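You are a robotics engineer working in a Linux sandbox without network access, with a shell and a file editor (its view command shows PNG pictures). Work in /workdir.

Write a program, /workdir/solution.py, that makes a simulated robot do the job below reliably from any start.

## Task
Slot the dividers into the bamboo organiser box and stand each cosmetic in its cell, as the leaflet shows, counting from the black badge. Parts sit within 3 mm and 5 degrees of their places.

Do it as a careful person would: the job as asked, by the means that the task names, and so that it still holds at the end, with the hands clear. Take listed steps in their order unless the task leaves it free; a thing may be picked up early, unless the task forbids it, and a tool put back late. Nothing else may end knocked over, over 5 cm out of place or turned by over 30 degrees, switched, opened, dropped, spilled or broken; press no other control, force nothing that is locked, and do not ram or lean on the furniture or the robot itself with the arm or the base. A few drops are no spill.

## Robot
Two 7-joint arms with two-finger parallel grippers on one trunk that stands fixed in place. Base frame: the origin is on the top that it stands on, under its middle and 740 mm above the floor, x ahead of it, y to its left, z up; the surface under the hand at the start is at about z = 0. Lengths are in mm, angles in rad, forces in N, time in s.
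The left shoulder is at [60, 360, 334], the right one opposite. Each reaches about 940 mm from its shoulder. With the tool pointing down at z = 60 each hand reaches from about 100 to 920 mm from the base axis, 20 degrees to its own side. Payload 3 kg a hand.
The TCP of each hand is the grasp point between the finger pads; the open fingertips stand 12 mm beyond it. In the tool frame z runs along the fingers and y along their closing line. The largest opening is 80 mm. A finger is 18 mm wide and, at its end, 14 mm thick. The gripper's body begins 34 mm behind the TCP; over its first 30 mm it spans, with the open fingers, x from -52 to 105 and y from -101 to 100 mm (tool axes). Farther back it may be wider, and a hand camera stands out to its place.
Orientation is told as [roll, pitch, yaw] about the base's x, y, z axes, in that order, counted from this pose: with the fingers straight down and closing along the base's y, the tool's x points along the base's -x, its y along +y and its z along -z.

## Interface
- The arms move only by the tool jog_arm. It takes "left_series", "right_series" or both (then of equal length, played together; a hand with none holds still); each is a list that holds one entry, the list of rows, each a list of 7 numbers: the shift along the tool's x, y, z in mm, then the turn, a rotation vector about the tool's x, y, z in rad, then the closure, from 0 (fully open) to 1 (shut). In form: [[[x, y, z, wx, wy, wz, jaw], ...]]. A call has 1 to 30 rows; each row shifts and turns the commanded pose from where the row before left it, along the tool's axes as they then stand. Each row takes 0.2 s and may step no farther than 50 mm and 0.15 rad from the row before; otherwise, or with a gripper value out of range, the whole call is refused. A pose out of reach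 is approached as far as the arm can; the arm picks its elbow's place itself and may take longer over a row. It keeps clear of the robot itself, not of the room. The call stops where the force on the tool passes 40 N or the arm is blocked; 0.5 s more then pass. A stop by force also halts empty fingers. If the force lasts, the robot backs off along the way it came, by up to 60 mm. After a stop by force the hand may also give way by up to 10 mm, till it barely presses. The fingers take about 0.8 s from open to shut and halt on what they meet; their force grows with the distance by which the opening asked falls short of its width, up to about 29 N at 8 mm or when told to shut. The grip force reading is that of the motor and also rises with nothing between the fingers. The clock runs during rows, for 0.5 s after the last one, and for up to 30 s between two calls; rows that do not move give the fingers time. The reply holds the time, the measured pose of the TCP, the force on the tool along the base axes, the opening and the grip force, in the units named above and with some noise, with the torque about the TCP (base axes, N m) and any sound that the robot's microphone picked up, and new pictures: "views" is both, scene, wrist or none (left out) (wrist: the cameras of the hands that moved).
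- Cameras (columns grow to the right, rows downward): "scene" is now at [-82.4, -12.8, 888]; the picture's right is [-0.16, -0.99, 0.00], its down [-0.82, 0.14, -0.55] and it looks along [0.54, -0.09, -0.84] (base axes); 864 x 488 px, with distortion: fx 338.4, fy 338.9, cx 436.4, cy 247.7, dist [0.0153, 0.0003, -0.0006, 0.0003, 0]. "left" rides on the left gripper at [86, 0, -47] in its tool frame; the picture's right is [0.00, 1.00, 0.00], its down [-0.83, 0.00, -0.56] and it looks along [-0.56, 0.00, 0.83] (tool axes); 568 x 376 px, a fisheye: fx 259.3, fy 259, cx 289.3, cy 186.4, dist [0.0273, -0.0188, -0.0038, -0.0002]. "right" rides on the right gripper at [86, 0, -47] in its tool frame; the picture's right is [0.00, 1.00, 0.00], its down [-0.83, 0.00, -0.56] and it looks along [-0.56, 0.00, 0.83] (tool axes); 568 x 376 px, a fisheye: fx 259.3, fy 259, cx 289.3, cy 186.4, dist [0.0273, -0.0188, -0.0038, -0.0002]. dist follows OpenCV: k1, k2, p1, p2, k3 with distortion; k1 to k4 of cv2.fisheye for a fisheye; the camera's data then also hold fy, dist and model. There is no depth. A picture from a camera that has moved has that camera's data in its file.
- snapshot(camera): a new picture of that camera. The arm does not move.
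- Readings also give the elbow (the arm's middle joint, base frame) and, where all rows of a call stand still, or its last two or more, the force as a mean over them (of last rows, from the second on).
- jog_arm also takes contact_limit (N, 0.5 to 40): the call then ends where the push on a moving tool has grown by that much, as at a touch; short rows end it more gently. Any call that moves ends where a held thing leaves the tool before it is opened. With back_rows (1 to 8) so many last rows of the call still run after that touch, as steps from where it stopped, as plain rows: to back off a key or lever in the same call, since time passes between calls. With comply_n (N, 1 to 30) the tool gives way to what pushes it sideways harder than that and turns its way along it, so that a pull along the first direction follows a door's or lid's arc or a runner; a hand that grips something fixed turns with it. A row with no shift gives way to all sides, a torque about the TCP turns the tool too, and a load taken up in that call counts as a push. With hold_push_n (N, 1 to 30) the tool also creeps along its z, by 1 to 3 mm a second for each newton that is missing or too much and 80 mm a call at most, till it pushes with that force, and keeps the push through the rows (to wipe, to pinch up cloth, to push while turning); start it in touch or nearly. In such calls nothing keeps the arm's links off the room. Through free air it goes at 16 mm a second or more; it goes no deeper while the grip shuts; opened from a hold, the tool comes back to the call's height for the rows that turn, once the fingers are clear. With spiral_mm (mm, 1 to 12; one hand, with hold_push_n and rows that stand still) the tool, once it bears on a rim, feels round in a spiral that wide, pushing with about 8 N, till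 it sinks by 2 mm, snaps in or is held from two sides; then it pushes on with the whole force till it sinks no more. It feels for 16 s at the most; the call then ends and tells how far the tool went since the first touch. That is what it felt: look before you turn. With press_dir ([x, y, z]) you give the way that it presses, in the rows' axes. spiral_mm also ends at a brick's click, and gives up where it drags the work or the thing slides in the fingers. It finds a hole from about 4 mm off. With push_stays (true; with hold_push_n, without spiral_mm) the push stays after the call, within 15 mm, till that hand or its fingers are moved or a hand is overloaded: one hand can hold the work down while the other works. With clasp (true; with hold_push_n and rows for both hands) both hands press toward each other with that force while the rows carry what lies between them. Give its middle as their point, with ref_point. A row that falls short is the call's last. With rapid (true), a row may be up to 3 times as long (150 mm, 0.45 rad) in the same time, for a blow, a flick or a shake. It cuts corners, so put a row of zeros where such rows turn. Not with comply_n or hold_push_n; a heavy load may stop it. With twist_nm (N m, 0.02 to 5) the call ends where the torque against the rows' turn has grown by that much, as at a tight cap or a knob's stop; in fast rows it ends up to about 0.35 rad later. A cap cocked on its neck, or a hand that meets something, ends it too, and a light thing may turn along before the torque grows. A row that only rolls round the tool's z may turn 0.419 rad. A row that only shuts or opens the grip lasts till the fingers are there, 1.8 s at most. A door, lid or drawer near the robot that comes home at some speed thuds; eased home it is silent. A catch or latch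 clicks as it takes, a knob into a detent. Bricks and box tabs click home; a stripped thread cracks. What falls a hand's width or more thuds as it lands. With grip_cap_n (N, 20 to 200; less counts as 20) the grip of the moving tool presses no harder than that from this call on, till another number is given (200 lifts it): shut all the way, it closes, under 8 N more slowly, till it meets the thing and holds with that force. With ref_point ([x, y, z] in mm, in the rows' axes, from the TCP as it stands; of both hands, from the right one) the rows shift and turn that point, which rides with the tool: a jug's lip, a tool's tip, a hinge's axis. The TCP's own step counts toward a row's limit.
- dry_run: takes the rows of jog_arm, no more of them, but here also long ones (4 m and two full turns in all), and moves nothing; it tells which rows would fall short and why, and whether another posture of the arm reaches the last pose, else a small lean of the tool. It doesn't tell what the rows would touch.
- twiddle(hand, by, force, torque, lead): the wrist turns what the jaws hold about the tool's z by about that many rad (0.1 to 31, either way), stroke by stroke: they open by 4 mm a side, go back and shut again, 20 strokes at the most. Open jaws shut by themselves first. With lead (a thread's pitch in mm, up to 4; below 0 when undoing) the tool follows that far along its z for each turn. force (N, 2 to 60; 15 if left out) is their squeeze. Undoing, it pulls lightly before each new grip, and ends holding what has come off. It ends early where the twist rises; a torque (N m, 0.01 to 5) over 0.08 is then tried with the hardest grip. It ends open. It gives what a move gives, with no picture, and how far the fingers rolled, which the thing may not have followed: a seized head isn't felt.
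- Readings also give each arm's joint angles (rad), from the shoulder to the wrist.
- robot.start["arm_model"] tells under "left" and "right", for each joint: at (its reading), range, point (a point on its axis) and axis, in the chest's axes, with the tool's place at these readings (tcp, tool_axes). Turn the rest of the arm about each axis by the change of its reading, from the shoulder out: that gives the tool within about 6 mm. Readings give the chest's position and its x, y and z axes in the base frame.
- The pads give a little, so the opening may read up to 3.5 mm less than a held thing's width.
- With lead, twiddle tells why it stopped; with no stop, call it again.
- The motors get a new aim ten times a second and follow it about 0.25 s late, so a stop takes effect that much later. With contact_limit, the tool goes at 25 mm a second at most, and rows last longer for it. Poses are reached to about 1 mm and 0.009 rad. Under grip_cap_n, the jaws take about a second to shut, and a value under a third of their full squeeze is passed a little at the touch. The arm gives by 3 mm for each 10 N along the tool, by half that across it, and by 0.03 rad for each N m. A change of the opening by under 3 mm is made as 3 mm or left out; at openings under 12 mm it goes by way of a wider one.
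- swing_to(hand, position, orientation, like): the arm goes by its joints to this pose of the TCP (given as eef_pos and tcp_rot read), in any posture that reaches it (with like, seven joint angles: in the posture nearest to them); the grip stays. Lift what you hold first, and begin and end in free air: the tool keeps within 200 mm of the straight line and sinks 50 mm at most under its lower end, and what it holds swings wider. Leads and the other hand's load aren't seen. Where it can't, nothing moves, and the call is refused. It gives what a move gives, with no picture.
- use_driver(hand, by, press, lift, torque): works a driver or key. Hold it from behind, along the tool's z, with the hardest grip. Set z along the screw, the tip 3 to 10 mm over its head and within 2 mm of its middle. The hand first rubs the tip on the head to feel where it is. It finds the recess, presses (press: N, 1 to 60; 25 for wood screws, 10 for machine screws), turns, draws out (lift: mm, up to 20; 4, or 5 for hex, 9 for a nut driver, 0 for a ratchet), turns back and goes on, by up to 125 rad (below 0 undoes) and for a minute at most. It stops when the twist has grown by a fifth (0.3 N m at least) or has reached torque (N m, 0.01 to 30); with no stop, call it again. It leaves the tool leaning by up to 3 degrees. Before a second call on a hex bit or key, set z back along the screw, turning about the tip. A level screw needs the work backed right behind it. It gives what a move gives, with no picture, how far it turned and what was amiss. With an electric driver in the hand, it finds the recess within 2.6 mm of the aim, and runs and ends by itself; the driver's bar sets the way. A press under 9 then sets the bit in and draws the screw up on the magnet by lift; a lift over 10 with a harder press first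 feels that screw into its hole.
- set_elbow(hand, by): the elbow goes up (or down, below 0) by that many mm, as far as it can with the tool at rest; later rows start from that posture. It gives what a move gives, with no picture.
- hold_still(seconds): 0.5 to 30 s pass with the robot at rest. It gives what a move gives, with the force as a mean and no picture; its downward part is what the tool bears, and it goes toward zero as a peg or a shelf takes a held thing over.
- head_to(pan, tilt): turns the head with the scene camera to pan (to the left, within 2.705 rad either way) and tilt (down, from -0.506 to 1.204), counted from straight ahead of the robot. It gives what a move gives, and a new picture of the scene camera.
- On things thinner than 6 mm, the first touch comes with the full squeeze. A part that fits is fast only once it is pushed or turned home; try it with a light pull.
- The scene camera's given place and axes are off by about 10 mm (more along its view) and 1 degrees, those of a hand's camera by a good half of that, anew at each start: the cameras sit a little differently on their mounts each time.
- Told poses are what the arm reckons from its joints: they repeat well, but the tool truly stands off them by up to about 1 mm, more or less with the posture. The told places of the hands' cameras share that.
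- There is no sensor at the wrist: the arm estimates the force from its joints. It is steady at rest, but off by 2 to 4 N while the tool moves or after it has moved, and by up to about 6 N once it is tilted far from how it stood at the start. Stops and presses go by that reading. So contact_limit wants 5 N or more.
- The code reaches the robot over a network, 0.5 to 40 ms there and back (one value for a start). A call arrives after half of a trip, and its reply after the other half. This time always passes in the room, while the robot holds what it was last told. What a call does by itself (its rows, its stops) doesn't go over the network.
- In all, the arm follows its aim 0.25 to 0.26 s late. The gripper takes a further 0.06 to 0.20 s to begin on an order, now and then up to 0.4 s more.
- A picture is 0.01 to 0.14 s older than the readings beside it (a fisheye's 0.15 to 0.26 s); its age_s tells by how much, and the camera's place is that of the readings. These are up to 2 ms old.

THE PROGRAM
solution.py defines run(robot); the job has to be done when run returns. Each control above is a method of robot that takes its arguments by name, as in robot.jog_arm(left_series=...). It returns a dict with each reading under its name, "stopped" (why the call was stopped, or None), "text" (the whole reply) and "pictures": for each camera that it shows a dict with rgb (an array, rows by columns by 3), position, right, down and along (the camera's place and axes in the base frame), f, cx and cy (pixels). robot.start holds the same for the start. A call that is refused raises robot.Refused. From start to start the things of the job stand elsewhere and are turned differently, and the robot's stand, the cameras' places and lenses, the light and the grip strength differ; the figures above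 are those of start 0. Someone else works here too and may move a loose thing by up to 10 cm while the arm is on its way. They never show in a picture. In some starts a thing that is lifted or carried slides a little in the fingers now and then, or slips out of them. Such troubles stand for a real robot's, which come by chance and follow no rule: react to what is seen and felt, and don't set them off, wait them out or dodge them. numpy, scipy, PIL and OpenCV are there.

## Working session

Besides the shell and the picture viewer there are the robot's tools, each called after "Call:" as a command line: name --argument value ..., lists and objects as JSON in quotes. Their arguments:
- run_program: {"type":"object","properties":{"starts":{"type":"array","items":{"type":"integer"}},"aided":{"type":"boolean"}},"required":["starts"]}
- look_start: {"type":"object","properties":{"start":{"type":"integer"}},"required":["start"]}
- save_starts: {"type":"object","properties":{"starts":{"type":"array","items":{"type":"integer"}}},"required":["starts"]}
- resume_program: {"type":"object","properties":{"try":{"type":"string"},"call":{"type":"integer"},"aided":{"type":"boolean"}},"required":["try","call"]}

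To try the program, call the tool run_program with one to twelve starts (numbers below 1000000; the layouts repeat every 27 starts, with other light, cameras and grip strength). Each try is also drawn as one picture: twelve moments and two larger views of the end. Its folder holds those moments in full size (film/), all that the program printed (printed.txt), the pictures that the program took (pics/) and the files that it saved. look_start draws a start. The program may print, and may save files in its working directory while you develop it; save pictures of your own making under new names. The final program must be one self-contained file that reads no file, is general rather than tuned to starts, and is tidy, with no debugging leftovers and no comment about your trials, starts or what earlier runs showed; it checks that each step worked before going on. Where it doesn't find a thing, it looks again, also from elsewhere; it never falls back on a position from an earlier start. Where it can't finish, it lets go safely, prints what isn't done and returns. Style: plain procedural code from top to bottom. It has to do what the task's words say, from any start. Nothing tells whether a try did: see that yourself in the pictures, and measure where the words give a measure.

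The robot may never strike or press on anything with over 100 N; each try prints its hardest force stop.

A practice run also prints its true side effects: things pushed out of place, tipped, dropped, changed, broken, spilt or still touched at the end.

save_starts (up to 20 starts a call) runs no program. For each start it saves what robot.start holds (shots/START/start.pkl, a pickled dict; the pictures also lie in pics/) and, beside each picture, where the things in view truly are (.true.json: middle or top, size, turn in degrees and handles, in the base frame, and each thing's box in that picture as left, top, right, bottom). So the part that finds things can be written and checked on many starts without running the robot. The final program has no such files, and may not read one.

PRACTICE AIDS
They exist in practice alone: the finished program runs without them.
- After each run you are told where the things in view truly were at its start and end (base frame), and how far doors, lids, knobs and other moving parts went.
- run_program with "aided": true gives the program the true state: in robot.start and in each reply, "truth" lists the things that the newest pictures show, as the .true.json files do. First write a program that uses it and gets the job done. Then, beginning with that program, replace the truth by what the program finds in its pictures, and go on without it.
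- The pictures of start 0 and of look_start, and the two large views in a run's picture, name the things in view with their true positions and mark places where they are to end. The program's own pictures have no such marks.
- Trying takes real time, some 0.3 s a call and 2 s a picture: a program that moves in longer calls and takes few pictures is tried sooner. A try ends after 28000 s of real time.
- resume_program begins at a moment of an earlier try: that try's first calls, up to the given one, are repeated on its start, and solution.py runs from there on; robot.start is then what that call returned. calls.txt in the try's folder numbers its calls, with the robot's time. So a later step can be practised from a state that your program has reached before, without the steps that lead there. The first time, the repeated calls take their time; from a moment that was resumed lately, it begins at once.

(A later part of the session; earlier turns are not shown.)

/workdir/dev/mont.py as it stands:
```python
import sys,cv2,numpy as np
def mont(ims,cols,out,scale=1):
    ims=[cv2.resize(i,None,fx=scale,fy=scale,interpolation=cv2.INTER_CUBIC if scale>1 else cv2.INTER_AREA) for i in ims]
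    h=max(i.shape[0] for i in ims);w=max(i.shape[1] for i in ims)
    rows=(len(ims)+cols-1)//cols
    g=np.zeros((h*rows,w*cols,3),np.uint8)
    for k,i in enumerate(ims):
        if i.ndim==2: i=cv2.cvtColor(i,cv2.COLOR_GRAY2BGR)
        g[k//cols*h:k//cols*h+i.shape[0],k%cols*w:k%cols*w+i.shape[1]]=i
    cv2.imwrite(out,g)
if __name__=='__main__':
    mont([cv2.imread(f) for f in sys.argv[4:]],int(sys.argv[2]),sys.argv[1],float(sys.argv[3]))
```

```bash
cd /workdir && cat src/d_motion.py src/e_setup.py
```

```text
# ---------------------------------------------------------------- moving the arms

def new_camera(hand=None):
    return SimpleNamespace(mount=np.eye(4), gain=np.full(3, 1 / 140, np.float32), hand=hand)


def new_arm(reply, name, side):
    hand = new_thing("hand", None, hand_blocks(30), hand_skin(36), [])
    hand.pose = told_pose(reply, name)
    return SimpleNamespace(
        name=name, side=side, shoulder=np.array([60.0, 360.0 * side, 334.0]), hand=hand,
        camera=new_camera(hand), aim=hand.pose, gap=80.0, opening=reply[name + "_finger_gap"],
        load=None, grip=None, held_opening=0.0, rest=tool_pose((400, 470 * side, 350), 0), parked=False)


def told_pose(reply, name):
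    turn = Rotation.from_euler("xyz", reply[name + "_tcp_rot"]).as_rotvec()
    return pose(reply[name + "_eef_pos"], turn) @ POINT_DOWN


def take_readings(job, reply):
    for arm in job.arms:
        arm.hand.pose, arm.opening = told_pose(reply, arm.name), reply[arm.name + "_finger_gap"]
        if arm.load:
            arm.load.pose = arm.hand.pose @ arm.grip


def lose(part):
    part.last_seen, part.pose, part.placed = part.pose[:3, 3], None, False


def check_loads(job):
    for arm in job.arms:
        if arm.load and arm.opening < 0.5 * arm.held_opening:
            part, arm.load = arm.load, None
            lose(part)
            raise RuntimeError(f"the {name_of(part)} slipped out of the fingers")


def partner(job, arm):
    return job.arms[arm is job.arms[0]]


def arms_for(job, place):
    return sorted(job.arms, key=lambda arm: np.linalg.norm(place - arm.shoulder))


def easy_yaw(arm, place):
    """The hand's yaw at which the last joint is in the middle of its range."""
    ahead, aside, _ = place - arm.shoulder
    return np.arctan2(aside, ahead) - arm.side * np.pi / 4


def to_numbers(arm, frame):
    """A tool pose as place, lean (a rotation vector) and yaw within the last joint's range."""
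    lean = unit(np.cross(-UP, frame[:3, 2])) * (np.pi - tilt_of(frame))
    yaw, easy = yaw_of(pose(turn=-lean) @ frame @ POINT_DOWN), easy_yaw(arm, frame[:3, 3])
    return np.r_[frame[:3, 3], lean, easy + wrapped(yaw - easy)]


def within_range(arm, frame):
    """Whether a pose leaves the elbow bent and the last joint short of its stops."""
    wrist, along = backed(frame, 207)[:3, 3] - arm.shoulder, frame[:3, 2]
    wrist -= 88 * unit(wrist - along * (wrist @ along))
    return np.linalg.norm(wrist) < 690 and abs(to_numbers(arm, frame)[6] - easy_yaw(arm, frame[:3, 3])) < 2.75


def path_through(arm, frames, step, turn):
    path = [frames[0]]
    for start, end in itertools.pairwise(to_numbers(arm, frame) for frame in frames):
        change = end - start
        count = max(np.linalg.norm(change[:3]) / step, (np.linalg.norm(change[3:6]) + abs(change[6])) / turn)
        for numbers in np.linspace(start, end, int(count) + 2)[1:]:
            path.append(pose(numbers[:3], numbers[3:6]) @ tool_pose((0, 0, 0), numbers[6]))
    return path


def series(arm, path):
    steps = [between(*pair) for pair in itertools.pairwise(path)]
    rows = [np.r_[step[:3, 3], turn_of(step), 1 - arm.gap / 80].tolist() for step in steps]
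    return {arm.name + "_series": [rows]}


def can_reach(job, arm, *frames):
    if not all(within_range(arm, frame) for frame in frames):
        return False
    path = path_through(arm, [arm.aim, *frames], 200, 0.6)
    try:
        return "fall short" not in job.robot.dry_run(**series(arm, path))["text"]
    except job.robot.Refused:
        return False


def move(job, arm, *frames, gap=None, step=35, turn=0.14, touch=None):
    """Moves the hand through the given poses. With `touch` (N) it stops at a contact, and tells
    whether it did. Any other stop, a pose not reached or a lost load is an error."""
    arm.gap = arm.gap if gap is None else gap
    path = path_through(arm, [arm.aim, *frames], step, turn)
    path.append(path[-1])
    options = {"contact_limit": touch} if touch else {}
    for first in range(0, len(path) - 1, 30):
        piece = path[first:first + 31]
        reply = job.robot.jog_arm(**series(arm, piece), **options)
        take_readings(job, reply)
        arm.parked = False
        miss = between(piece[-1], arm.hand.pose)
        astray = bool(reply["stopped"]) or np.linalg.norm(miss[:3, 3]) > 6 or np.linalg.norm(turn_of(miss)) > 0.06
        arm.aim = arm.hand.pose if astray else piece[-1] @ pose(0.3 * miss[:3, 3], 0.3 * turn_of(miss))
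        check_loads(job)
        if astray and not touch:
            raise RuntimeError(f"the {arm.name} hand did not get to its aim: {reply['stopped']}")
        if astray:
            return True
    return False


def raised(frame, height):
    return pose(UP * height) @ frame


def backed(frame, distance):
    return frame @ pose(-UP * distance)


def skin_of(things):
    return np.vstack([out_of(thing.pose, thing.skin[:, :3]) for thing in things] + [np.empty((0, 3))])


def room(points, frame, blocks, enough=30.0):
    """The least distance from the points to the blocks at this pose; below 0 where they overlap."""
    local = into(frame, points)
    local = local[((local > blocks.min((0, 1)) - enough) & (local < blocks.max((0, 1)) + enough)).all(1)]
    for low, high in blocks:
        beyond = np.maximum(low - local, local - high)
        beyond = beyond[(beyond[:, 0] < enough) & (beyond[:, 1] < enough) & (beyond[:, 2] < enough)]
        distances = np.linalg.norm(np.maximum(beyond, 0), axis=1) + np.minimum(beyond.max(1), 0)
        enough = distances.min(initial=enough)
    return enough


def lowest(frame, blocks):
    return frame[2, 3] + (blocks * frame[2, :3]).min(1).sum(1).min()


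def obstacles(job, *left_out):
    """Points on all known things but the hands and the given ones."""
    return skin_of(others(job, *left_out, *(arm.hand for arm in job.arms)))


def is_free(job, arm, points, frame, margin):
    bodies = [(frame, hand_blocks(max(arm.gap, arm.opening)))]
    if arm.load:
        bodies.append((frame @ arm.grip, arm.load.blocks))
    return all(room(points, *body, margin) >= margin and lowest(*body) > job.level + margin for body in bodies)


def travel(job, arm, goal, gap=None):
    """Goes up, over everything on the way, and down to a pose."""
    if goal is not arm.rest:
        park(job, partner(job, arm))
    points = skin_of(others(job, arm.hand, arm.load))
    start = arm.aim
    for height in max(start[2, 3], goal[2, 3]) + np.arange(0, 300, 12):
        corners = [raised(frame, height - frame[2, 3]) for frame in (start, goal)]
        if all(is_free(job, arm, points, frame, 11) for frame in path_through(arm, corners, 18, 0.18)):
            return move(job, arm, *corners, goal, gap=gap)
    raise RuntimeError(f"no free way for the {arm.name} hand")


def park(job, arm):
    if not arm.parked and not arm.load:
        travel(job, arm, arm.rest)
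        arm.parked = True


def snap(job, arm):
    take_readings(job, job.robot.hold_still(seconds=0.7))
    return new_view(job.robot.snapshot(camera=arm.name)["pictures"][arm.name], arm.camera)


def look(job, target, yaw, pitch, distance, arms=None, roll=0.0, aside=0.0):
    """Aims a hand camera at a point. Gives a list with that view, or none if no hand gets there."""
    frame = tool_pose(target, yaw, pitch, roll) @ pose((0, aside, 0) - EYE - distance * SIGHT)
    for arm in arms or arms_for(job, target):
        if is_free(job, arm, obstacles(job), frame, 20):
            park(job, partner(job, arm))
            if can_reach(job, arm, frame):
                travel(job, arm, frame, gap=60)
                return [snap(job, arm)]
    return []


# ---------------------------------------------------------------- the mat, the box and the leaflet

def table_grid(height, step):
    return lattice(np.arange(0, 1000, step), np.arange(-750, 750, step), [height])[:, :, 0]


def spot_mat(job, views):
    """Finds the mat. Its frame has x along its length and y toward the robot."""
    grid = table_grid(job.level, 4)
    mask = ndimage.binary_opening(label_share(views, grid, LABELS["mat"]) > 0.4, iterations=2)
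    patches, count = ndimage.label(ndimage.binary_dilation(mask, iterations=3))
    if not count:
        return False
    largest = mask & (patches == np.bincount(patches[mask]).argmax())
    middle, size, angle = cv2.minAreaRect(grid[largest][:, :2].astype(np.float32))
    if min(size) < 200:
        return False
    yaw = (np.radians(angle) + (size[0] < size[1]) * np.pi / 2) % np.pi
    job.mat, job.mat_half = pose((*middle, job.level), (0, 0, yaw)), np.sort(size)[::-1] / 2
    return True


def spot_box(job, views):
    """The rough pose of the box: a bamboo-coloured frame with no bamboo round it."""
    step = 3
    grid = table_grid(job.level + BOX_HEIGHT, step)
    bamboo = count = 0
    for view in views:
        colours, valid = colours_at(view, grid), labels_at(view, grid)[1]
        warmth = (colours[..., 1] - colours[..., 2]) / (np.abs(colours).mean(-1) + 0.05)
        bamboo, count = bamboo + valid * np.clip((warmth - 0.08) / 0.12, 0, 1), count + valid
    bamboo = bamboo / np.maximum(count, 1)
    window = lattice(*[np.arange(-120, 121, step)] * 2, [0])[:, :, 0]
    best, frame = 0.4, None
    for yaw in np.arange(0, np.pi, 0.05):
        beyond = (np.abs(into(pose(turn=(0, 0, yaw)), window)[..., :2]) - BOX_OUTER).max(-1)
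        wall, outside = (beyond > -9) & (beyond <= 0), (beyond > 0) & (beyond < 10)
        score = cv2.filter2D(bamboo, -1, wall / wall.sum() - outside / outside.sum()) * on_mat(job, grid, 40)
        if score.max() > best:
            best, frame = score.max(), pose(grid.reshape(-1, 3)[score.argmax()], (0, 0, yaw))
    return frame


def find_workplace(job):
    """Finds the mat and the box with the head camera, or else with the hand cameras."""
    for arm in job.arms:
        park(job, arm)
    for pan, tilt in ((None, None), (0, 1.0), (0.5, 0.95), (-0.5, 0.95)):
        reply = job.robot.snapshot(camera="scene") if pan is None else job.robot.head_to(pan=pan, tilt=tilt)
        views = [new_view(reply["pictures"]["scene"], new_camera())]
        job.box.pose = spot_box(job, views) if spot_mat(job, views) else None
        if job.box.pose is not None:
            return
    views = [view for y in (-250, 0, 250) for x in (420, 580)
             for view in look(job, np.array([x, y, job.level]), 0, 0.25, 420)]
    job.box.pose = spot_box(job, views) if views and spot_mat(job, views) else None
    if job.box.pose is None:
        raise RuntimeError("the box was not found")


def calibrate(job, arm):
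    """Learns how the hand's camera sits from views all round the box."""
    box = job.box
    for attempt in range(3):
        easy = easy_yaw(arm, box.pose[:3, 3]) + 0.2 * attempt
        views = look(job, box.pose[:3, 3], easy - 1.6, 0.3, 240 + 40 * attempt, [arm])
        rough = spot_box(job, views) if views else None
        if rough is None:
            find_workplace(job)
            continue
        box.pose = rough
        for turn, pitch, distance, roll, aside in ((-1.4, 0, 150, 0, 0), (-0.7, 0, 190, 0.3, -70),
                                                   (0, 0.5, 190, -0.3, 70), (0.3, 0.1, 190, 0, 110),
                                                   (0.8, 0.1, 190, 0, -110), (1.6, 0, 150, 0, 0)):
            views += look(job, rough[:3, 3], easy + turn, pitch, distance, [arm], roll, aside)
        fit_mount(job, views, arm.camera)
        if len(views) >= 4 and all(fit(job, [view], box, box.pose, FIXED, [2])[1] > 0.7 for view in views):
            return box.pose[2, 3]
        arm.camera.mount, box.pose = np.eye(4), rough
    raise RuntimeError(f"the {arm.name} camera could not be calibrated")


def find_badge(job):
    """Turns the box's frame so that the badge is on its -y wall."""
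    box = job.box
    for pitch, turn in ((-0.2, 0), (-0.35, 0.4), (-0.1, -0.4), (0, 0)):
        contrast = {}
        for side in (-1, 1):
            wall = out_of(box.pose, lattice(np.arange(-50, 51, 2), [side * BOX_OUTER[1]], [-23, -20, -17])[:, 0])
            middle, flanks = np.abs(np.arange(-50, 51, 2)) < 20, np.abs(np.arange(-50, 51, 2)) > 28
            for view in look(job, wall.mean((0, 1)), yaw_of(box.pose) - side * np.pi / 2 + turn, pitch, 210):
                colours = colours_at(view, wall).mean(1)
                warmth, visible = colours[:, 1] - colours[:, 2], in_sight(job, view, wall[:, 1], box)
                if min((visible & middle).sum(), (visible & flanks).sum()) > 4:
                    contrast[side] = 1 - np.median(warmth[visible & middle]) / max(
                        np.median(warmth[visible & flanks]), 0.02)
        marked = [side for side in (-1, 1) if contrast.get(side, 0.45) > contrast.get(-side, 0.45) + 0.3]
        if marked:
            box.pose = box.pose @ pose(turn=(0, 0, np.pi * (marked[0] > 0)))
            return
    raise RuntimeError("the badge was not found")


def match_cells(colours):
    """Gives each cosmetic its cell from the plan's colours by cell, radius (mm) and angle, or None."""
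    middle, ring, floor = (np.median(zone, axis=(1, 2)) for zone in
                           (colours[:, :6], colours[:, 10:13], colours[:, 18:21, 4::8]))
    contrast = np.linalg.norm(np.log((middle + 0.05) / (floor + 0.05)), axis=1)
    capped = np.ptp(middle, axis=1) < 0.5 * np.ptp(ring, axis=1)
    hue, saturation = hue_and_saturation(np.where(capped[:, None], ring, middle)[None])
    costs = np.vstack([np.abs(hue - np.mean(HUES[colour][:2])) + 30 * np.abs(saturation - np.mean(HUES[colour][2:]))
                       + 50 * (capped != (kind == "varnish")) + 200 * np.maximum(0.3 - contrast, 0)
                       for kind, colour in KIT])
    rows, cells = optimize.linear_sum_assignment(costs)
    if costs[rows, cells].max() > 40 or np.delete(contrast, cells).max() > contrast[cells].min():
        return None
    return [CELLS[cell] for cell in cells]


def read_plan(view, sheet):
    """Looks near the given plane for the drawing of the box from above, which has the badge's
    wall at the bottom. Gives the cell of each cosmetic and the drawing's corners, or None."""
    step = 0.6
    grid = out_of(sheet, lattice(np.arange(-450, 450, step), np.arange(330, -60, -step), [0])[:, :, 0])
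    grid = grid.transpose(1, 0, 2)
    image, valid = np.maximum(colours_at(view, grid), 0), labels_at(view, grid)[1]
    saturation = hue_and_saturation(cv2.GaussianBlur(image, (0, 0), 1))[1]
    target = np.float32([(-1, 1), (1, 1), (1, -1), (-1, -1)]) * np.float32(BOX_OUTER)
    angles = np.arange(32) * np.pi / 16
    discs = np.array(CELLS)[:, None, None] + np.arange(21)[:, None, None] * np.c_[np.cos(angles), np.sin(angles)]
    for least in (0.28, 0.34, 0.22, 0.4, 0.46):
        ink = cv2.morphologyEx(np.uint8((saturation > least) & valid), cv2.MORPH_CLOSE, np.ones((5, 5)))
        ink = cv2.morphologyEx(ink, cv2.MORPH_OPEN, np.ones((5, 5)))
        for contour in cv2.findContours(ink, cv2.RETR_LIST, cv2.CHAIN_APPROX_NONE)[0]:
            corners = quadrilateral(contour[:, 0]) if 2000 < cv2.contourArea(contour) * step ** 2 < 16000 else None
            if corners is None:
                continue
            warp = cv2.getPerspectiveTransform(target, corners)
            pixels = cv2.perspectiveTransform(discs.reshape(len(CELLS), -1, 2), warp).astype(np.float32)
            plan = match_cells(cv2.remap(image, pixels, None, cv2.INTER_LINEAR).reshape(*discs.shape[:3], 3))
            if plan:
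                return plan, out_of(sheet, np.c_[corners * (step, -step) + (-450, 330), np.zeros(4)])
    return None


def quadrilateral(contour):
    """The corners of a contour with four straight sides, clockwise from the top left, or None."""
    rough = contour[[np.argmax(contour @ way) for way in ((-1, -1), (1, -1), (1, 1), (-1, 1))]]
    lines, straight = [], 0
    for start, end in zip(rough, np.roll(rough, -1, axis=0)):
        near = contour[np.abs((contour - start) @ (unit(end - start)[::-1] * (1, -1))) < 4]
        along_x, along_y, x, y = cv2.fitLine(near.astype(np.float32), cv2.DIST_L1, 0, 0.01, 0.01).ravel()
        lines.append((along_y, -along_x, along_x * y - along_y * x))
        straight += len(near)
    corners = np.cross(np.roll(lines, 1, axis=0), lines)
    if straight < 0.75 * len(contour) or np.abs(corners[:, 2]).min() < 0.8:
        return None
    return (corners[:, :2] / corners[:, 2:]).astype(np.float32)


def crossing(eyes, points):
    """The point nearest to the rays from the eyes through the points."""
    across = [np.eye(3) - np.outer(ray, ray) for ray in unit(np.array(points) - eyes)]
    return np.linalg.solve(sum(across), sum(matrix @ eye for matrix, eye in zip(across, eyes)))


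def read_leaflet(job):
    """Looks along the mat's edges for the leaflet and reads its plan, until two views agree."""
    for side, share in itertools.product((1, -1), (0.4, 0, -0.4, 0.75, -0.75)):
        edge = job.mat @ pose((0, side * (job.mat_half[1] + 30), 0), (0, 0, np.pi * (side < 0)))
        sheet, facing = edge @ pose(turn=(1.03, 0, 0)), yaw_of(edge) + np.pi / 2
        first = look(job, out_of(sheet, (share * job.mat_half[0], 90, 0)), facing, -0.45, 280)
        seen = read_plan(first[0], sheet) if first else None
        if not seen:
            continue
        readings = []
        for turn in (-0.3, 0.3, 0, -0.15, 0.15):
            for view in look(job, seen[1].mean(0), facing + turn, -0.45, 200):
                plan, corners = read_plan(view, sheet) or (None, None)
                readings.append((plan, view.pose[:3, 3], corners))
                _, eyes, outlines = zip(*[reading for reading in readings if reading[0] == plan])
                if plan and len(eyes) == 2:
                    add_leaflet(job, np.array([crossing(np.array(eyes), pair) for pair in zip(*outlines)]))
                    return plan
    raise RuntimeError("the leaflet could not be read")


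def add_leaflet(job, corners):
    """Makes an obstacle of the sheet that has its plan at these corners."""
    along = (corners[1] + corners[2] - corners[0] - corners[3]) * (1, 1, 0)
    slope = np.arcsin(unit(corners[0] + corners[1] - corners[2] - corners[3])[2])
    frame = pose(corners.mean(0), (0, 0, np.arctan2(along[1], along[0]))) @ pose(turn=(slope, 0, 0))
    job.fixtures.append(new_obstacle("leaflet", (-380, -75, -4), (70, 255, 8), 12, frame))


def overview(job, turn=0.0):
    """Pictures of the whole mat from over both of its long edges."""
    views = []
    for share, side in ((0.25, -1), (0.7, -1), (0.7, 1), (0.25, 1), (-0.2, 1), (-0.65, 1), (-0.65, -1), (-0.2, -1)):
        target = out_of(job.mat, (share * job.mat_half[0], 20 * side, 20))
        views += look(job, target, yaw_of(job.mat) - side * np.pi / 2 + turn, -0.1, 290)
    return views
```

```bash
cd /workdir && cat src/f_watch.py src/g_handle.py
```

```text
# ---------------------------------------------------------------- keeping track of things

def close_views(job, place, yaw=0.0, distance=190):
    """Pictures of a place from four sides."""
    easy = easy_yaw(arms_for(job, place)[0], place)
    yaws = sorted(yaw + np.arange(4) * np.pi / 2, key=lambda angle: wrapped(angle - easy))
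    return [view for angle in yaws
            for view in look(job, place, angle, -0.15, distance) or look(job, place, angle, 0.15, distance + 30)]


def track_box(job, views, start=None):
    """Follows the box, and the parts in it, to where the pictures show it."""
    box = job.box
    frame, match = fit(job, views, box, box.pose if start is None else start, ON_TABLE)
    if match < 0.5:
        return False
    for part in job.parts:
        if part.placed:
            part.pose = frame @ between(box.pose, part.pose)
    box.pose = frame
    return True


def find_box_again(job, views):
    rough = spot_box(job, views)
    if rough is not None:
        rough = rough @ pose(turn=(0, 0, np.pi * (rough[:3, 0] @ job.box.pose[:3, 0] < 0)))
    if rough is None or not track_box(job, views, rough):
        raise RuntimeError("the box was not found again")
    if not any(part.placed for part in job.parts):
        find_badge(job)


def locate(job, views, part):
    """Finds a part in the overview, and looks from close by unless it plainly stands there."""
    found = candidates(job, views, part)
    if found and found[0][0] > SURE and tilt_of(found[0][1]) < 0.07:
        part.pose = found[0][1]
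        return
    places = [frame[:3, 3] for confidence, frame in found[:3] if confidence > 0.05]
    if part.last_seen is not None:
        places.insert(sum(confidence > LIKELY for confidence, _ in found[:3]), part.last_seen)
    best, visited = LIKELY, []
    for place in (*places, job.box.pose[:3, 3]):
        place = np.array([*place[:2], job.level + 20])
        if best > SURE or any(np.linalg.norm(place - earlier) < 50 for earlier in visited):
            continue
        visited.append(place)
        near = close_views(job, place)
        guesses = guess_poses(job, near, part, place) if len(near) > 1 else []
        confidence, frame = best_fit(job, near, part, guesses)
        if confidence > best and confidence * newness(job, part, frame) > best:
            best, part.pose = confidence, frame


def survey(job):
    """Looks over the whole mat and finds whatever is not where it was."""
    views = overview(job, job.dice.uniform(-0.25, 0.25))
    if not views or not track_box(job, views):
        find_box_again(job, views)
    if not job.first_views:
        job.first_views = views
        spot_mat(job, views)
    for part in job.parts:
        if part.pose is not None and not part.placed:
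            if refit(job, views, part, part.pose, FIXED, [2])[0] < LIKELY:
                lose(part)
    for part in reversed(job.parts):
        if part.pose is None and part.tries < MOST_TRIES:
            locate(job, views, part)


def check_surroundings(job, view):
    """Raises an error if the picture shows that something is no longer where it was."""
    for thing in (job.box, *job.parts):
        if thing.pose is None or thing.placed or any(thing is arm.load for arm in job.arms):
            continue
        points = out_of(thing.pose, thing.edges[::3, :3])
        if np.linalg.norm(points[0] - view.pose[:3, 3]) < 280 and in_sight(job, view, points, thing).mean() > 0.8:
            if thing is job.box:
                there = fit(job, [view], thing, thing.pose, ON_TABLE, (4, 2))[1] > 0.35
            else:
                there = (likeness(job, [view], thing, thing.pose) or 1) > 0.12
            if not there and thing.doubted < 3:
                thing.doubted += 1
                raise RuntimeError(f"the {name_of(thing)} is not where it was")


def add_holders(job):
    """Makes obstacles of the little blocks in which the dividers stand."""
    for part in job.parts:
        if part.kind in DIVIDERS and is_upright(part):
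            job.fixtures += [new_obstacle("holder", (x - 5, y - 2.5, -18), (x + 5, y + 2.5, -6), 4, part.pose)
                             for x in (-41, 41) for y in (-5.5, 5.5)]


def misplacement(job, part):
    """How far a part is from its place, as a share of what is allowed."""
    error = between(job.box.pose @ part.goal, part.pose)
    return max(np.linalg.norm(error[:3, 3]) / 3.0, tilt_of(error) / np.radians(5))


def confirm(job, views, part):
    """Checks in the pictures whether a part that was let go at its place sits there."""
    seat = job.box.pose @ part.goal
    if part.kind in DIVIDERS:
        part.pose = seat
        return fit(job, views, part, seat, FIXED, (2, 2))[1] > 0.5
    confidence, part.pose = refit(job, views, part, seat, ON_TABLE, (10, 6, 4, 2, 2))
    return confidence > LIKELY and misplacement(job, part) < 0.7


def inspect(job, parts):
    """Looks at the box from all sides and notes which of these parts sit in their places."""
    box = job.box
    views = close_views(job, box.pose[:3, 3] + 15 * UP, yaw_of(box.pose) + 0.45, 200)
    if not views or not track_box(job, views):
        raise RuntimeError("the box is not where it was")
    for view in views:
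        frame, match = fit(job, [view], box, box.pose, ON_TABLE, (3, 2, 2))
        if match > 0.5:
            view.pose = box.pose @ between(frame, view.pose)
    for part in parts:
        part.placed = confirm(job, views, part)


# ---------------------------------------------------------------- picking up and putting down

def new_grip(frame, width, cost):
    """A way to hold a part: the tool's pose in the part's frame and the width between the fingers."""
    return SimpleNamespace(frame=frame, width=width, cost=cost, gap=None, room=None)


def top_grips(part, aside=()):
    if part.kind in DIVIDERS:
        return [new_grip(tool_pose((x, 0, 15), yaw), part.neck, abs(x) / 10)
                for x in (0, *aside) for yaw in (0, np.pi)]
    return [new_grip(tool_pose((0, 0, part.height / 2 - 6), yaw), part.neck, 0)
            for yaw in np.arange(24) * np.pi / 12]


def swept_hand(gap):
    """The space that the hand needs to come in along its fingers."""
    return hand_blocks(gap) - [(0, 0, 70), (0, 0, 0)]


def rank_grips(job, part, frame, grips, extras=(22, 12, 7)):
    """Gives each grip its opening and its room. Lists those that are free, the best first."""
    points, free = obstacles(job, part), []
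    for grip in grips:
        tool = frame @ grip.frame
        for extra in extras:
            grip.gap = min(grip.width + extra, 80)
            above = lowest(tool, hand_blocks(grip.gap)) > floor_at(job, tool[:3, 3]) + 0.4
            grip.room = room(points, tool, swept_hand(grip.gap), 8) if above and tool[2, 2] < -0.6 else None
            if grip.room is not None and grip.room > min(extra / 4, 4):
                free.append(grip)
                break
    return sorted(free, key=grip_cost)


def grip_cost(grip):
    return grip.cost - min(grip.room, (grip.gap - grip.width) / 2)


def choose_grip(job, part, grips):
    """A hand and a free grip within its reach, or None."""
    grips = rank_grips(job, part, part.pose, grips)
    for arm in arms_for(job, part.pose[:3, 3]):
        easy = easy_yaw(arm, part.pose[:3, 3])
        park(job, partner(job, arm))
        for grip in sorted(grips, key=lambda g: grip_cost(g) + abs(to_numbers(arm, part.pose @ g.frame)[6] - easy))[:12]:
            if can_reach(job, arm, backed(part.pose @ grip.frame, 80), part.pose @ grip.frame):
                return arm, grip
    return None


def close_on(job, arm, part, grip):
    """Hovers before a part, corrects the aim from a picture, goes in and grips it."""
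    giver = partner(job, arm)
    travel(job, arm, backed(part.pose @ grip.frame, 80), gap=grip.gap)
    view = snap(job, arm)
    check_surroundings(job, view)
    if giver.load:
        frame, match = fit(job, [view], part, part.pose, (3, 1, 3, 0.02, 0.1, 0.02), axes=giver.aim[:3, :3])
        giver.grip = between(giver.hand.pose, frame)
    else:
        frame, match = max((fit(job, [view], part, part.pose, (3, 3, *ON_TABLE[2:5], 0.05), reaches)
                            for reaches in ((3, 2, 2), (10, 6, 4, 2, 2))), key=lambda found: found[1])
    if match < 0.5 or (likeness(job, [view], part, frame) or 1) < 0.2:
        raise RuntimeError(f"the {name_of(part)} is not where it was")
    part.pose, part.placed = frame, False
    tool = frame @ grip.frame
    move(job, arm, backed(tool, 8), tool, step=5, touch=12)
    offset = between(arm.hand.pose, tool)[:3, 3]
    if offset[2] > 4:
        raise RuntimeError(f"the hand met something on its way to the {name_of(part)}")
    move(job, arm, gap=0)
    if not max(grip.width - 5, 2) < arm.opening < grip.width + 3:
        move(job, arm, gap=grip.gap)
        raise RuntimeError(f"the fingers missed the {name_of(part)}")
    arm.load, arm.held_opening = part, arm.opening
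    arm.grip = pose(offset * (1, 0, 1)) @ np.linalg.inv(grip.frame)


def pick_up(job, arm, part, grip):
    close_on(job, arm, part, grip)
    move(job, arm, raised(arm.aim, max(job.level + 55 - foot_of(part, part.pose), 25)), step=12)


def let_go(job, arm, rise=75):
    arm.load = None
    move(job, arm, gap=min(arm.held_opening + 11, 80))
    move(job, arm, backed(arm.aim, 25), backed(arm.aim, rise), step=12)


def check_grip(job, arm, view):
    """Finds from a picture how the part sits in the fingers, where it may have slid or swivelled."""
    part, tool = arm.load, arm.hand.pose
    best = 0.0
    for swivel, slide in ((0, 0), (0, 6), (0.12, 0), (-0.12, 0), (0.25, 0), (-0.25, 0), (0, 12)):
        start = tool @ pose((0, 0, slide), (0, swivel, 0)) @ arm.grip
        frame, match = fit(job, [view], part, start, IN_HAND, axes=tool[:3, :3])
        if match > best + 0.06:
            best, part.pose = match, frame
        if best > 0.85:
            break
    if best > 0.5:
        arm.grip = between(tool, part.pose)
    part.pose = tool @ arm.grip


def carrying(arm, frame):
    """The tool pose that brings the held part to the given pose."""
    return frame @ np.linalg.inv(arm.grip)


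def best_turn(job, arm, seat, turns):
    """Of the turns about the vertical that suit a seat, the one that leaves the hand most room."""
    points, blocks = obstacles(job, arm.load), swept_hand(arm.held_opening + 11)

    def cost(turn):
        tool = carrying(arm, shifted(seat, np.r_[0, 0, 0, UP * turn]))
        return abs(to_numbers(arm, tool)[6] - to_numbers(arm, arm.aim)[6]) - 2 * room(points, tool, blocks, 6)

    for turn in sorted(turns, key=cost):
        if can_reach(job, arm, carrying(arm, shifted(seat, np.r_[0, 0, 0, UP * turn]))):
            return between(seat, shifted(seat, np.r_[0, 0, 0, UP * turn]))
    raise RuntimeError(f"the place of the {name_of(arm.load)} is out of reach")


def hover_over(job, arm, seat):
    points, tool = obstacles(job, arm.load), carrying(arm, seat)
    height = next((h for h in range(20, 160, 5) if is_free(job, arm, points, raised(tool, h), 12)), 160)
    travel(job, arm, raised(tool, height))


def line_up(job, arm, goal):
    """Brings the held part over its place in the box, checking both in a picture."""
    for _ in range(4):
        hover_over(job, arm, job.box.pose @ goal)
        view = snap(job, arm)
        check_loads(job)
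        check_grip(job, arm, view)
        if not track_box(job, [view]):
            move(job, arm, raised(arm.aim, 130))
            find_box_again(job, [snap(job, arm)])
        if np.linalg.norm(between(job.box.pose @ goal, arm.load.pose)[:2, 3]) < 5:
            return job.box.pose @ goal
    raise RuntimeError(f"the {name_of(arm.load)} could not be lined up")


def lower(job, arm, seat):
    """Lowers the held part until it bears, and tells whether that is on its seat."""
    if not move(job, arm, carrying(arm, raised(seat, 6)), step=3.5, touch=10):
        move(job, arm, carrying(arm, raised(seat, -2)), step=1.5, touch=8)
    if arm.load.pose[2, 3] - seat[2, 3] > 2:
        check_grip(job, arm, snap(job, arm))
    return arm.load.pose[2, 3] - seat[2, 3] < 3


def lead_in(job, arm, seat):
    """Dips one end of a divider into the box, brings it to the wall and then levels the divider."""
    end = np.sign(arm.grip[0, 0])
    corner = np.array([end * arm.load.half, 0, -18])
    steps = [seat @ pose(corner + (end * along, 0, height), (0, end * dip, 0)) @ pose(-corner)
             for along, height, dip in ((-2, 40, 0.07), (-2, 33, 0.07), (0.7, 32, 0.07), (0.5, 31, 0), (0, 26, 0))]
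    return not move(job, arm, *(carrying(arm, step) for step in steps), step=2.5, turn=0.02, touch=10)


def put_in(job, arm):
    """Puts the held part into its place in the box and checks that it sits there."""
    part = arm.load
    turns = np.arange(48) * np.pi / 24
    if part.kind in DIVIDERS:
        slots = [pose((x, y, -BOX_DEPTH / 2), UP * yaw) for x, y, yaw in DIVIDERS[part.kind][4]]
        filled = [other.goal for other in job.parts if other.placed]
        part.goal = next(slot for slot in slots if not any(np.allclose(slot, goal) for goal in filled))
        turns = (0, np.pi)
    goal = part.goal @ best_turn(job, arm, job.box.pose @ part.goal, turns)
    for _ in range(3):
        seat = line_up(job, arm, goal)
        move(job, arm, carrying(arm, raised(seat, part.pose[2, 3] - seat[2, 3])), step=5)
        if (part.kind not in DIVIDERS or lead_in(job, arm, seat)) and lower(job, arm, seat):
            let_go(job, arm)
            view = snap(job, arm)
            part.placed = track_box(job, [view]) and confirm(job, [view], part)
            if not part.placed:
                inspect(job, [part])
            if not part.placed:
                raise RuntimeError(f"the {name_of(part)} does not sit in its place")
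            return
        move(job, arm, raised(arm.aim, 50), step=8)
    raise RuntimeError(f"the {name_of(part)} does not go in")


def free_spot(job, part, away_from=None):
    """A point on the mat with much room round it, near the part."""
    grid = out_of(job.mat, block_points((*(70 - job.mat_half), 0), (*(job.mat_half - 70), 0), 10))
    points = obstacles(job, part)
    low = points[:, 2] < job.level + 15
    space = np.minimum(KDTree(points[~low, :2]).query(grid[:, :2])[0], 1.2 * KDTree(points[low, :2]).query(grid[:, :2])[0])
    if away_from is not None:
        space = np.minimum(space, np.linalg.norm((grid - away_from)[:, :2], axis=1) - 85)
    return grid[np.argmax(np.minimum(space, part.half + 55) - 0.03 * np.linalg.norm(grid - part.pose[:3, 3], axis=1))]


def set_down(job, arm, attitude, away_from=None):
    """Puts the held part on a free spot of the mat, standing or lying as the given pose suggests."""
    part = arm.load
    seat = at_rest(job, part, pose(free_spot(job, part, away_from), turn_of(attitude)))
    seat = seat @ best_turn(job, arm, seat, np.arange(24) * np.pi / 12)
    hover_over(job, arm, seat)
    check_grip(job, arm, snap(job, arm))
    move(job, arm, carrying(arm, raised(seat, 20)), step=8)
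    lower(job, arm, seat)
    let_go(job, arm)
    part.pose = at_rest(job, part, part.pose)
```

```bash
cd /workdir && cat src/h_rescue.py src/y_run.py src/z_dev.py dev/trace.txt dev/ed.py dev/off.py
```

```text
# ---------------------------------------------------------------- righting a fallen part

def side_grips(job, part):
    """Grips across a part, each drawn back along the fingers as far as the floor demands."""
    grips = []
    if part.kind in DIVIDERS:
        for x, face, yaw in itertools.product(spaced(11 - part.half, part.half - 11, 12), (-1, 1), (0, np.pi)):
            across = pose((x, 0, 0), (face * np.pi / 2, 0, 0))
            grips += [(new_grip(across @ tool_pose(UP * 4, yaw, 0, lean), 36.0, 6 * abs(lean)), 7)
                      for lean in (0, -0.2, 0.2)]
            grips += [(new_grip(pose((x, 0, 0), (np.pi * (face < 0), 0, 0)) @ tool_pose(UP * 13, yaw, pitch),
                                4.0, 3 * abs(pitch)), 4) for pitch in (0, -0.75, 0.75)]
    else:
        spin = np.arctan2(part.pose[2, 1], part.pose[2, 0])
        for (z, radius, _), slant, lean, yaw in itertools.product(
                part.sides[2::3], (0, -0.35, 0.35, -0.75, 0.75), (0, -0.3, 0.3, np.pi / 2, np.pi), (0, np.pi)):
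            frame = pose(UP * z, UP * (spin + lean)) @ pose(turn=(0, np.pi / 2 + slant, 0)) @ tool_pose(UP, yaw)
            grips.append((new_grip(frame, 2 * radius, 4 * abs(slant) + 4 * np.sin(abs(lean)) + abs(z + 16) / 8), 7))
    for grip, slack in grips:
        tool = part.pose @ grip.frame
        short = floor_at(job, tool[:3, 3]) + 0.6 - lowest(tool, hand_blocks(grip.width + 22))
        grip.frame = backed(grip.frame, np.clip(short / max(-tool[2, 2], 0.1), 0, slack))
    return [grip for grip, _ in grips]


def second_grips(part, grip):
    """The grips by the top that are free while the other hand holds the part, the best first."""
    if grip.frame[2, 2] > 0.75:
        return []
    holding_hand = out_of(grip.frame, hand_skin(grip.width))
    seconds = top_grips(part, aside=(-40, -20, -8, 8, 20, 40))
    for second in seconds:
        second.gap = second.width + 22
        second.room = room(holding_hand, second.frame, swept_hand(second.gap), 11)
    return sorted((second for second in seconds if second.room > 5), key=grip_cost)


def plan_handover(job, part, grip):
    """For a grip across a fallen part: a giving hand, a pose in the air at which the other hand
    can take the part by its top, and that second grip. None if there is no such plan."""
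    seconds, points = second_grips(part, grip), obstacles(job, part)
    for giver in arms_for(job, part.pose[:3, 3]):
        tool = part.pose @ grip.frame
        if not seconds or not can_reach(job, giver, backed(tool, 80), tool):
            continue
        first, second = grip.frame[:3, 2], seconds[0].frame[:3, 2]
        turn = Rotation.align_vectors([-UP, (0, -giver.side, 0)], unit(np.array([first + second, first - second])))[0]
        for second in seconds:
            meeting = pose(out_of(job.mat, (0, 40, 80)), turn.as_rotvec())
            bodies = [(np.eye(4), part.blocks), (grip.frame, swept_hand(60)), (second.frame, swept_hand(60))]
            while meeting[2, 3] < 300 and any(room(points, meeting @ frame, blocks) < 15
                                              or lowest(meeting @ frame, blocks) < job.level + 15
                                              for frame, blocks in bodies):
                meeting = raised(meeting, 15)
            taking = meeting @ second.frame
            if (meeting[2, 3] < 300 and can_reach(job, partner(job, giver), backed(taking, 80), taking)
                    and can_reach(job, giver, meeting @ grip.frame)):
                return giver, meeting, second
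    return None


def stand_up(job, part):
    """Takes one step toward having the part stand free, where it can be gripped by its top."""
    grips = side_grips(job, part)
    free = rank_grips(job, part, part.pose, grips)
    for arm in job.arms:
        park(job, arm)
    for grip in free[:40] if not is_upright(part) else []:
        plan = plan_handover(job, part, grip)
        if plan:
            giver, meeting, second = plan
            taker = partner(job, giver)
            pick_up(job, giver, part, grip)
            travel(job, giver, carrying(giver, meeting))
            close_on(job, taker, part, second)
            let_go(job, giver, 110)
            set_down(job, taker, np.eye(4))
            return
    if clear_neighbour(job, part, grips):
        return
    choice = choose_grip(job, part, free)
    if choice:
        pick_up(job, choice[0], part, choice[1])
        set_down(job, choice[0], part.pose)
    else:
        raise RuntimeError(f"the {name_of(part)} cannot be gripped")


def clear_neighbour(job, part, grips):
    """Moves aside one of the fewest standing parts that bar a grip. Tells whether there was one."""
    movable = [other for other in job.parts if other is not part and is_upright(other)
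               and not (other.placed and other.kind in DIVIDERS)]
    fixed, options = obstacles(job, part, *movable), []
    for grip in grips:
        tool, blocks = part.pose @ grip.frame, swept_hand(grip.width + 12)
        if grip.room is not None and room(fixed, tool, blocks, 3) >= 3:
            barring = [other for other in movable if room(skin_of([other]), tool, blocks, 3) < 3]
            if barring and second_grips(part, grip):
                options.append((grip.cost + sum(10 + 10 * other.placed for other in barring), barring))
    for _, barring in sorted(options, key=lambda option: option[0])[:5]:
        for other in barring:
            choice = choose_grip(job, other, top_grips(other))
            if choice:
                pick_up(job, choice[0], other, choice[1])
                set_down(job, choice[0], np.eye(4), part.pose[:3, 3])
                return True
    return False


# ---------------------------------------------------------------- the job

def prepare(job):
    find_workplace(job)
    job.box.pose[2, 3] = np.mean([calibrate(job, arm) for arm in job.arms])
    job.level = job.mat[2, 3] = job.box.pose[2, 3] - BOX_HEIGHT
    find_badge(job)
    cosmetics = [part for part in job.parts if part.kind in PROFILES]
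    for part, cell in zip(cosmetics, read_leaflet(job)):
        part.goal = pose((*cell, part.height / 2 - BOX_DEPTH))
    survey(job)
    add_holders(job)


def deal_with(job, part):
    """Puts a part into the box, or does the next thing that is needed for that."""
    if part.pose is None:
        raise RuntimeError(f"the {name_of(part)} is not in sight")
    if not is_upright(part):
        views = close_views(job, part.pose[:3, 3], yaw_of(part.pose) + 0.4, 170)
        confidence, frame = best_fit(job, views, part, [part.pose] if views else [])
        if confidence < LIKELY:
            lose(part)
            raise RuntimeError(f"the {name_of(part)} is not where it was")
        part.pose = frame
    choice = choose_grip(job, part, top_grips(part))
    if choice:
        arm, grip = choice
        pick_up(job, arm, part, grip)
        put_in(job, arm)
    else:
        stand_up(job, part)


def free_hands(job):
    """Draws the hands back from whatever they are at, and puts down what they hold."""
    for arm in sorted(job.arms, key=lambda arm: bool(arm.load)):
        if not arm.parked and not is_free(job, arm, skin_of(others(job, arm.hand, arm.load)), arm.aim, 40):
            move(job, arm, raised(arm.aim, 60) if arm.load else backed(arm.aim, 80), step=12)
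        if arm.load:
            set_down(job, arm, POINT_DOWN @ arm.grip)
        if arm.aim[2, 3] < job.level + 150:
            move(job, arm, raised(arm.aim, job.level + 160 - arm.aim[2, 3]))


def attempt(job, action, *arguments):
    """Runs an action and tells whether it went through."""
    try:
        action(job, *arguments)
        return True
    except (RuntimeError, job.robot.Refused) as trouble:
        print(f"Setback: {trouble}.")
        return False


def recover(job):
    for _ in range(4):
        if attempt(job, free_hands) and attempt(job, survey):
            return
    raise RuntimeError("the work cannot go on")


def assemble(job):
    """Follows the leaflet's steps in order, and goes over them again if the final look finds a fault."""
    for _ in range(3):
        for kind in STEPS:
            while waiting := [part for part in job.parts
                              if part.kind == kind and not part.placed and part.tries < MOST_TRIES]:
                part = min(waiting, key=lambda p: (p.tries + 2 * (not is_upright(p)), distance_to_box(job, p)))
                part.tries += 1 if part.pose is not None else 3
                if not attempt(job, deal_with, part):
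                    recover(job)
        standing = [part for part in job.parts if part.placed and part.kind in PROFILES]
        if not attempt(job, inspect, standing):
            recover(job)
        elif all(part.placed for part in standing):
            return


def distance_to_box(job, part):
    return np.inf if part.pose is None else np.linalg.norm(part.pose[:3, 3] - job.box.pose[:3, 3])


def run(robot):
    parts = [new_divider(kind) for kind, (*_, slots) in DIVIDERS.items() for _ in slots]
    parts += [new_cosmetic(kind, colour) for kind, colour in KIT]
    job = SimpleNamespace(
        robot=robot, arms=[new_arm(robot.start, "left", 1), new_arm(robot.start, "right", -1)],
        box=new_box(), parts=parts, fixtures=[], level=5.0, mat=None, mat_half=None, first_views=[],
        dice=np.random.default_rng(0))
    if attempt(job, prepare):
        attempt(job, assemble)
    attempt(job, free_hands)
    for arm in job.arms:
        attempt(job, park, arm)
    missing = [name_of(part) for part in parts if not part.placed]
    print(f"Not in place: {', '.join(missing)}." if missing else "All parts are in place.")


# ---- development hooks
import pickle, sys, time, traceback
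np.set_printoptions(precision=2, suppress=True, linewidth=200)
DEV = SimpleNamespace(pics=[], job=None, n=0, clock=0, truth=None, depth=0)
def log(*a):
    with open('log.txt', 'a') as f: print(f'{DEV.n:4d}', *a, file=f)
def brief(x):
    if isinstance(x, np.ndarray) and x.shape == (4, 4): return f'<{x[:3,3].round(1)} y{np.degrees(yaw_of(x)):.1f} t{np.degrees(tilt_of(x)):.1f}>'
    if isinstance(x, SimpleNamespace):
        return name_of(x) if hasattr(x, 'kind') else getattr(x, 'name', 'v' if hasattr(x, 'told') else '' if hasattr(x, 'robot') else ' '.join(f'{k}={brief(v)}' for k, v in vars(x).items()))
    if isinstance(x, (list, tuple)): return '(' + ','.join(brief(y) for y in x[:12]) + ')'
    if isinstance(x, float): return f'{x:.2f}'
    if isinstance(x, np.ndarray) and x.size > 7: return 'arr'
    return str(x)
def traced(name):
    f = globals()[name]
    def g(*a, **k):
        if a and hasattr(a[0], 'robot'): DEV.job = a[0]
        t = time.process_time()
        try: r = f(*a, **k)
        except RuntimeError as e:
            if not hasattr(e, 'seen'): log('ERR', name, e); e.seen = 1
            raise
        log(name, brief(a[1:]), '->', brief(r), f'{time.process_time()-t:.1f}s'); return r
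    globals()[name] = g
for _n in TRACE:
    if _n in globals(): traced(_n)
def jobstate():
    j = DEV.job
    if j is None: return None
    return dict(level=j.level, mat=getattr(j, 'mat', None), mat_half=getattr(j, 'mat_half', None), box=None if j.box.pose is None else j.box.pose.copy(),
                parts=[(t.kind, t.colour, t.pose, t.goal, t.placed) for t in j.parts], fixtures=[(t.kind, t.blocks, t.pose) for t in j.fixtures],
                arms={a.name: (a.hand.pose, a.camera.mount, a.grip if a.load else None) for a in j.arms})
class Spy:
    def __init__(s, robot): s.r = robot; s.start = robot.start; s.Refused = robot.Refused
    def __getattr__(s, name):
        def call(**k):
            r = getattr(s.r, name)(**k); DEV.n += 1
            stack = [f.name for f in traceback.extract_stack() if f.name in globals() and f.name not in ('run',)]
            if r.get('pictures'):
                DEV.truth = r.get('truth')
                DEV.pics.append(dict(n=DEV.n, stack=stack, pictures={c: {a: b for a, b in p.items() if a != 'rgb'} for c, p in r['pictures'].items()}, truth=r.get('truth'), job=jobstate()))
            if name == 'dry_run' and 'fall short' in r['text']: log('  dry', stack[-2], r['text'][:110].replace('\n', ' '))
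            if name == 'jog_arm':
                DEV.clock = r['clock']; h = 'left' if 'left_series' in k else 'right'
                with open('moves.txt', 'a') as f: print(DEV.n, r['clock'], '/'.join(stack[-4:-1]), h, len(k[h + '_series'][0]), r[h + '_eef_pos'], r[h + '_tcp_rot'], r[h + '_force'], r[h + '_finger_gap'], (r['stopped'] or '')[:70], file=f)
            return r
        return call
_run = run
def run(robot):
    t = time.process_time()
    try: _run(Spy(robot))
    except Exception: log(traceback.format_exc()); print(traceback.format_exc()[-600:])
    finally:
        log('END clock', DEV.clock, 'cpu', round(time.process_time() - t), 'pics', len(DEV.pics))
        pickle.dump(dict(pics=DEV.pics, truth=robot.start.get('truth'), job=jobstate()), open('out.pkl', 'wb'))
NAMES = {'varnish': 'nail varnish', 'lipstick': 'lipstick tube', 'balm': 'balm stick', 'box': 'bamboo organiser box'}
def vs_truth(t):
    if not DEV.truth or t.pose is None: return ''
    c = [q for q in DEV.truth if q['name'] == NAMES.get(t.kind, t.kind)]
    if not c: return ''
    p = t.pose[:3, 3] - (0, 0, 21 * (t.kind == 'box')); q = min(c, key=lambda q: np.linalg.norm(q['centre'] - p))
    return f"err{(p - q['centre']).round(1)} true y{q['yaw']} t{q['tilt']}"
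def after(name, pick):
    f = globals()[name]
    def g(*a, **k):
        t = pick(a); del DEV.fits[:]; r = f(*a, **k)
        log('  ', name, brief(t), brief(t.pose), vs_truth(t), '->', brief(r), 'm', np.round(DEV.fits[-4:], 2)); return r
    globals()[name] = g
DEV.fits = []
_fit = fit
def fit(*a, **k):
    r = _fit(*a, **k); DEV.fits.append(r[1]); return r
after('close_on', lambda a: a[2]); after('check_grip', lambda a: a[1].load); after('lower', lambda a: a[1].load); after('confirm', lambda a: a[2]); after('locate', lambda a: a[2])
calibrate read_leaflet survey deal_with inspect free_hands stand_up clear_neighbour set_down best_fit find_box_again prepare
def sub(f,*pairs):
    p='/workdir/src/'+f; s=open(p).read()
    for a,b in zip(pairs[::2],pairs[1::2]):
        assert s.count(a)==1,(s.count(a),a); s=s.replace(a,b)
    open(p,'w').write(s)
def func(f,name,new):
    import re
    p='/workdir/src/'+f; s=open(p).read()
    m=re.search(r'^def '+name+r'\(.*?(?=^\S|\Z)',s,re.S|re.M); assert m,name
    open(p,'w').write(s[:m.start()]+(new.strip('\n')+'\n\n\n' if new.strip() else '')+s[m.end():])
import sys,glob,pickle,time
sys.path.insert(0,'/workdir/dev')
for f in sorted(glob.glob('/workdir/src/[a-y]_*.py')): exec(compile(open(f).read(),f,'exec'))
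from mont import mont
np.set_printoptions(precision=2,suppress=True,linewidth=200)
COLS=['red','teal','purple','yellow','pink','red','orange','green','blue','yellow']
KIND={'nail varnish':'varnish','lipstick tube':'lipstick','balm stick':'balm'}
def cam(): return SimpleNamespace(mount=np.eye(4),gain=np.full(3,1/140,np.float32),hand=None)
def truejob(T):
    job=SimpleNamespace(box=new_box(),parts=[],fixtures=[],arms=[],dice=np.random.default_rng(0),level=8.0); k=0
    for t in T:
        P=pose(t['centre'],(0,0,np.radians(t['yaw'])))
        if 'box' in t['name']: job.box.pose=P@pose((0,0,21)); continue
        if 'div' in t['name']: th=new_divider(t['name'])
        else: th=new_cosmetic(KIND[t['name']],COLS[k]); k+=1
        th.pose=P; job.parts.append(th)
    return job
PAL=np.array([[90,60,30],[230,170,210],[255,255,255],[0,0,0],[255,60,160],[255,0,0],[255,128,0],[255,255,0],[0,200,0],[0,200,200],[0,0,255],[130,0,200]],np.uint8)[:,::-1]
def bgr(v): return np.clip(v.image/v.gain,0,255).astype(np.uint8)[...,::-1].copy()
def labimg(v): return (PAL[v.labels]*np.where(v.valid,1,.4)[...,None]).astype(np.uint8)
def draw(job,v,things,s=2):
    im=cv2.resize(bgr(v),None,fx=s,fy=s,interpolation=cv2.INTER_CUBIC)
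    for t in things:
        if t.pose is None or not len(t.edges): continue
        for u in project(v,outline(job,v,t,t.pose)[0]): cv2.circle(im,tuple(np.rint((u+.5)*s-.5).astype(int).tolist()),1,(0,255,0),-1)
    return im
def load6(s):
    out=pickle.load(open(f'/workdir/runs/006_start{s}/out.pkl','rb')); job=truejob(out[0]['truth']); cams={h:cam() for h in('left','right','scene')}
    cal=pickle.load(open('/workdir/dev/cal.pkl','rb'))
    for h in('left','right'): cams[h].mount=pose(cal[s,h][:3],cal[s,h][3:])
    def V(r):
        h=list(r['pictures'])[0]; return new_view(r['pictures'][h],cams[h])
    return out,job,cams,V
def mkjob(s):
    job=SimpleNamespace(box=new_box(),parts=[],fixtures=[],arms=[],dice=np.random.default_rng(0),level=s['level'],mat=s['mat'],mat_half=s['mat_half']); job.box.pose=s['box']
    for k,c,p,g,pl in s['parts']:
        t=new_divider(k) if k in DIVIDERS else new_cosmetic(k,c); t.pose,t.goal,t.placed=p,g,pl; job.parts.append(t)
    for k,b,p in s['fixtures']: job.fixtures.append(new_obstacle(k,*b[0],12 if k=='leaflet' else 4,p))
    return job
def loadrun(d):
    d=glob.glob(f'/workdir/runs/{d}')[0]; o=pickle.load(open(d+'/out.pkl','rb'))
    fs=sorted([f for f in glob.glob(d+'/pics/*.png') if '/000_' not in f],key=lambda f:int(f.split('/')[-1].split('_')[0]))
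    if len(fs)!=len(o['pics']): print('pics',len(fs),len(o['pics']))
    for r,f in zip(o['pics'],fs): r['file']=f
    return o
def V(r,mount=None):
    h=list(r['pictures'])[0]; p=dict(r['pictures'][h]); p['rgb']=cv2.imread(r['file'])[...,::-1]
    c=cam()
    if h!='scene': c.mount=r['job']['arms'][h][1] if mount is None else mount
    return new_view(p,c)
```

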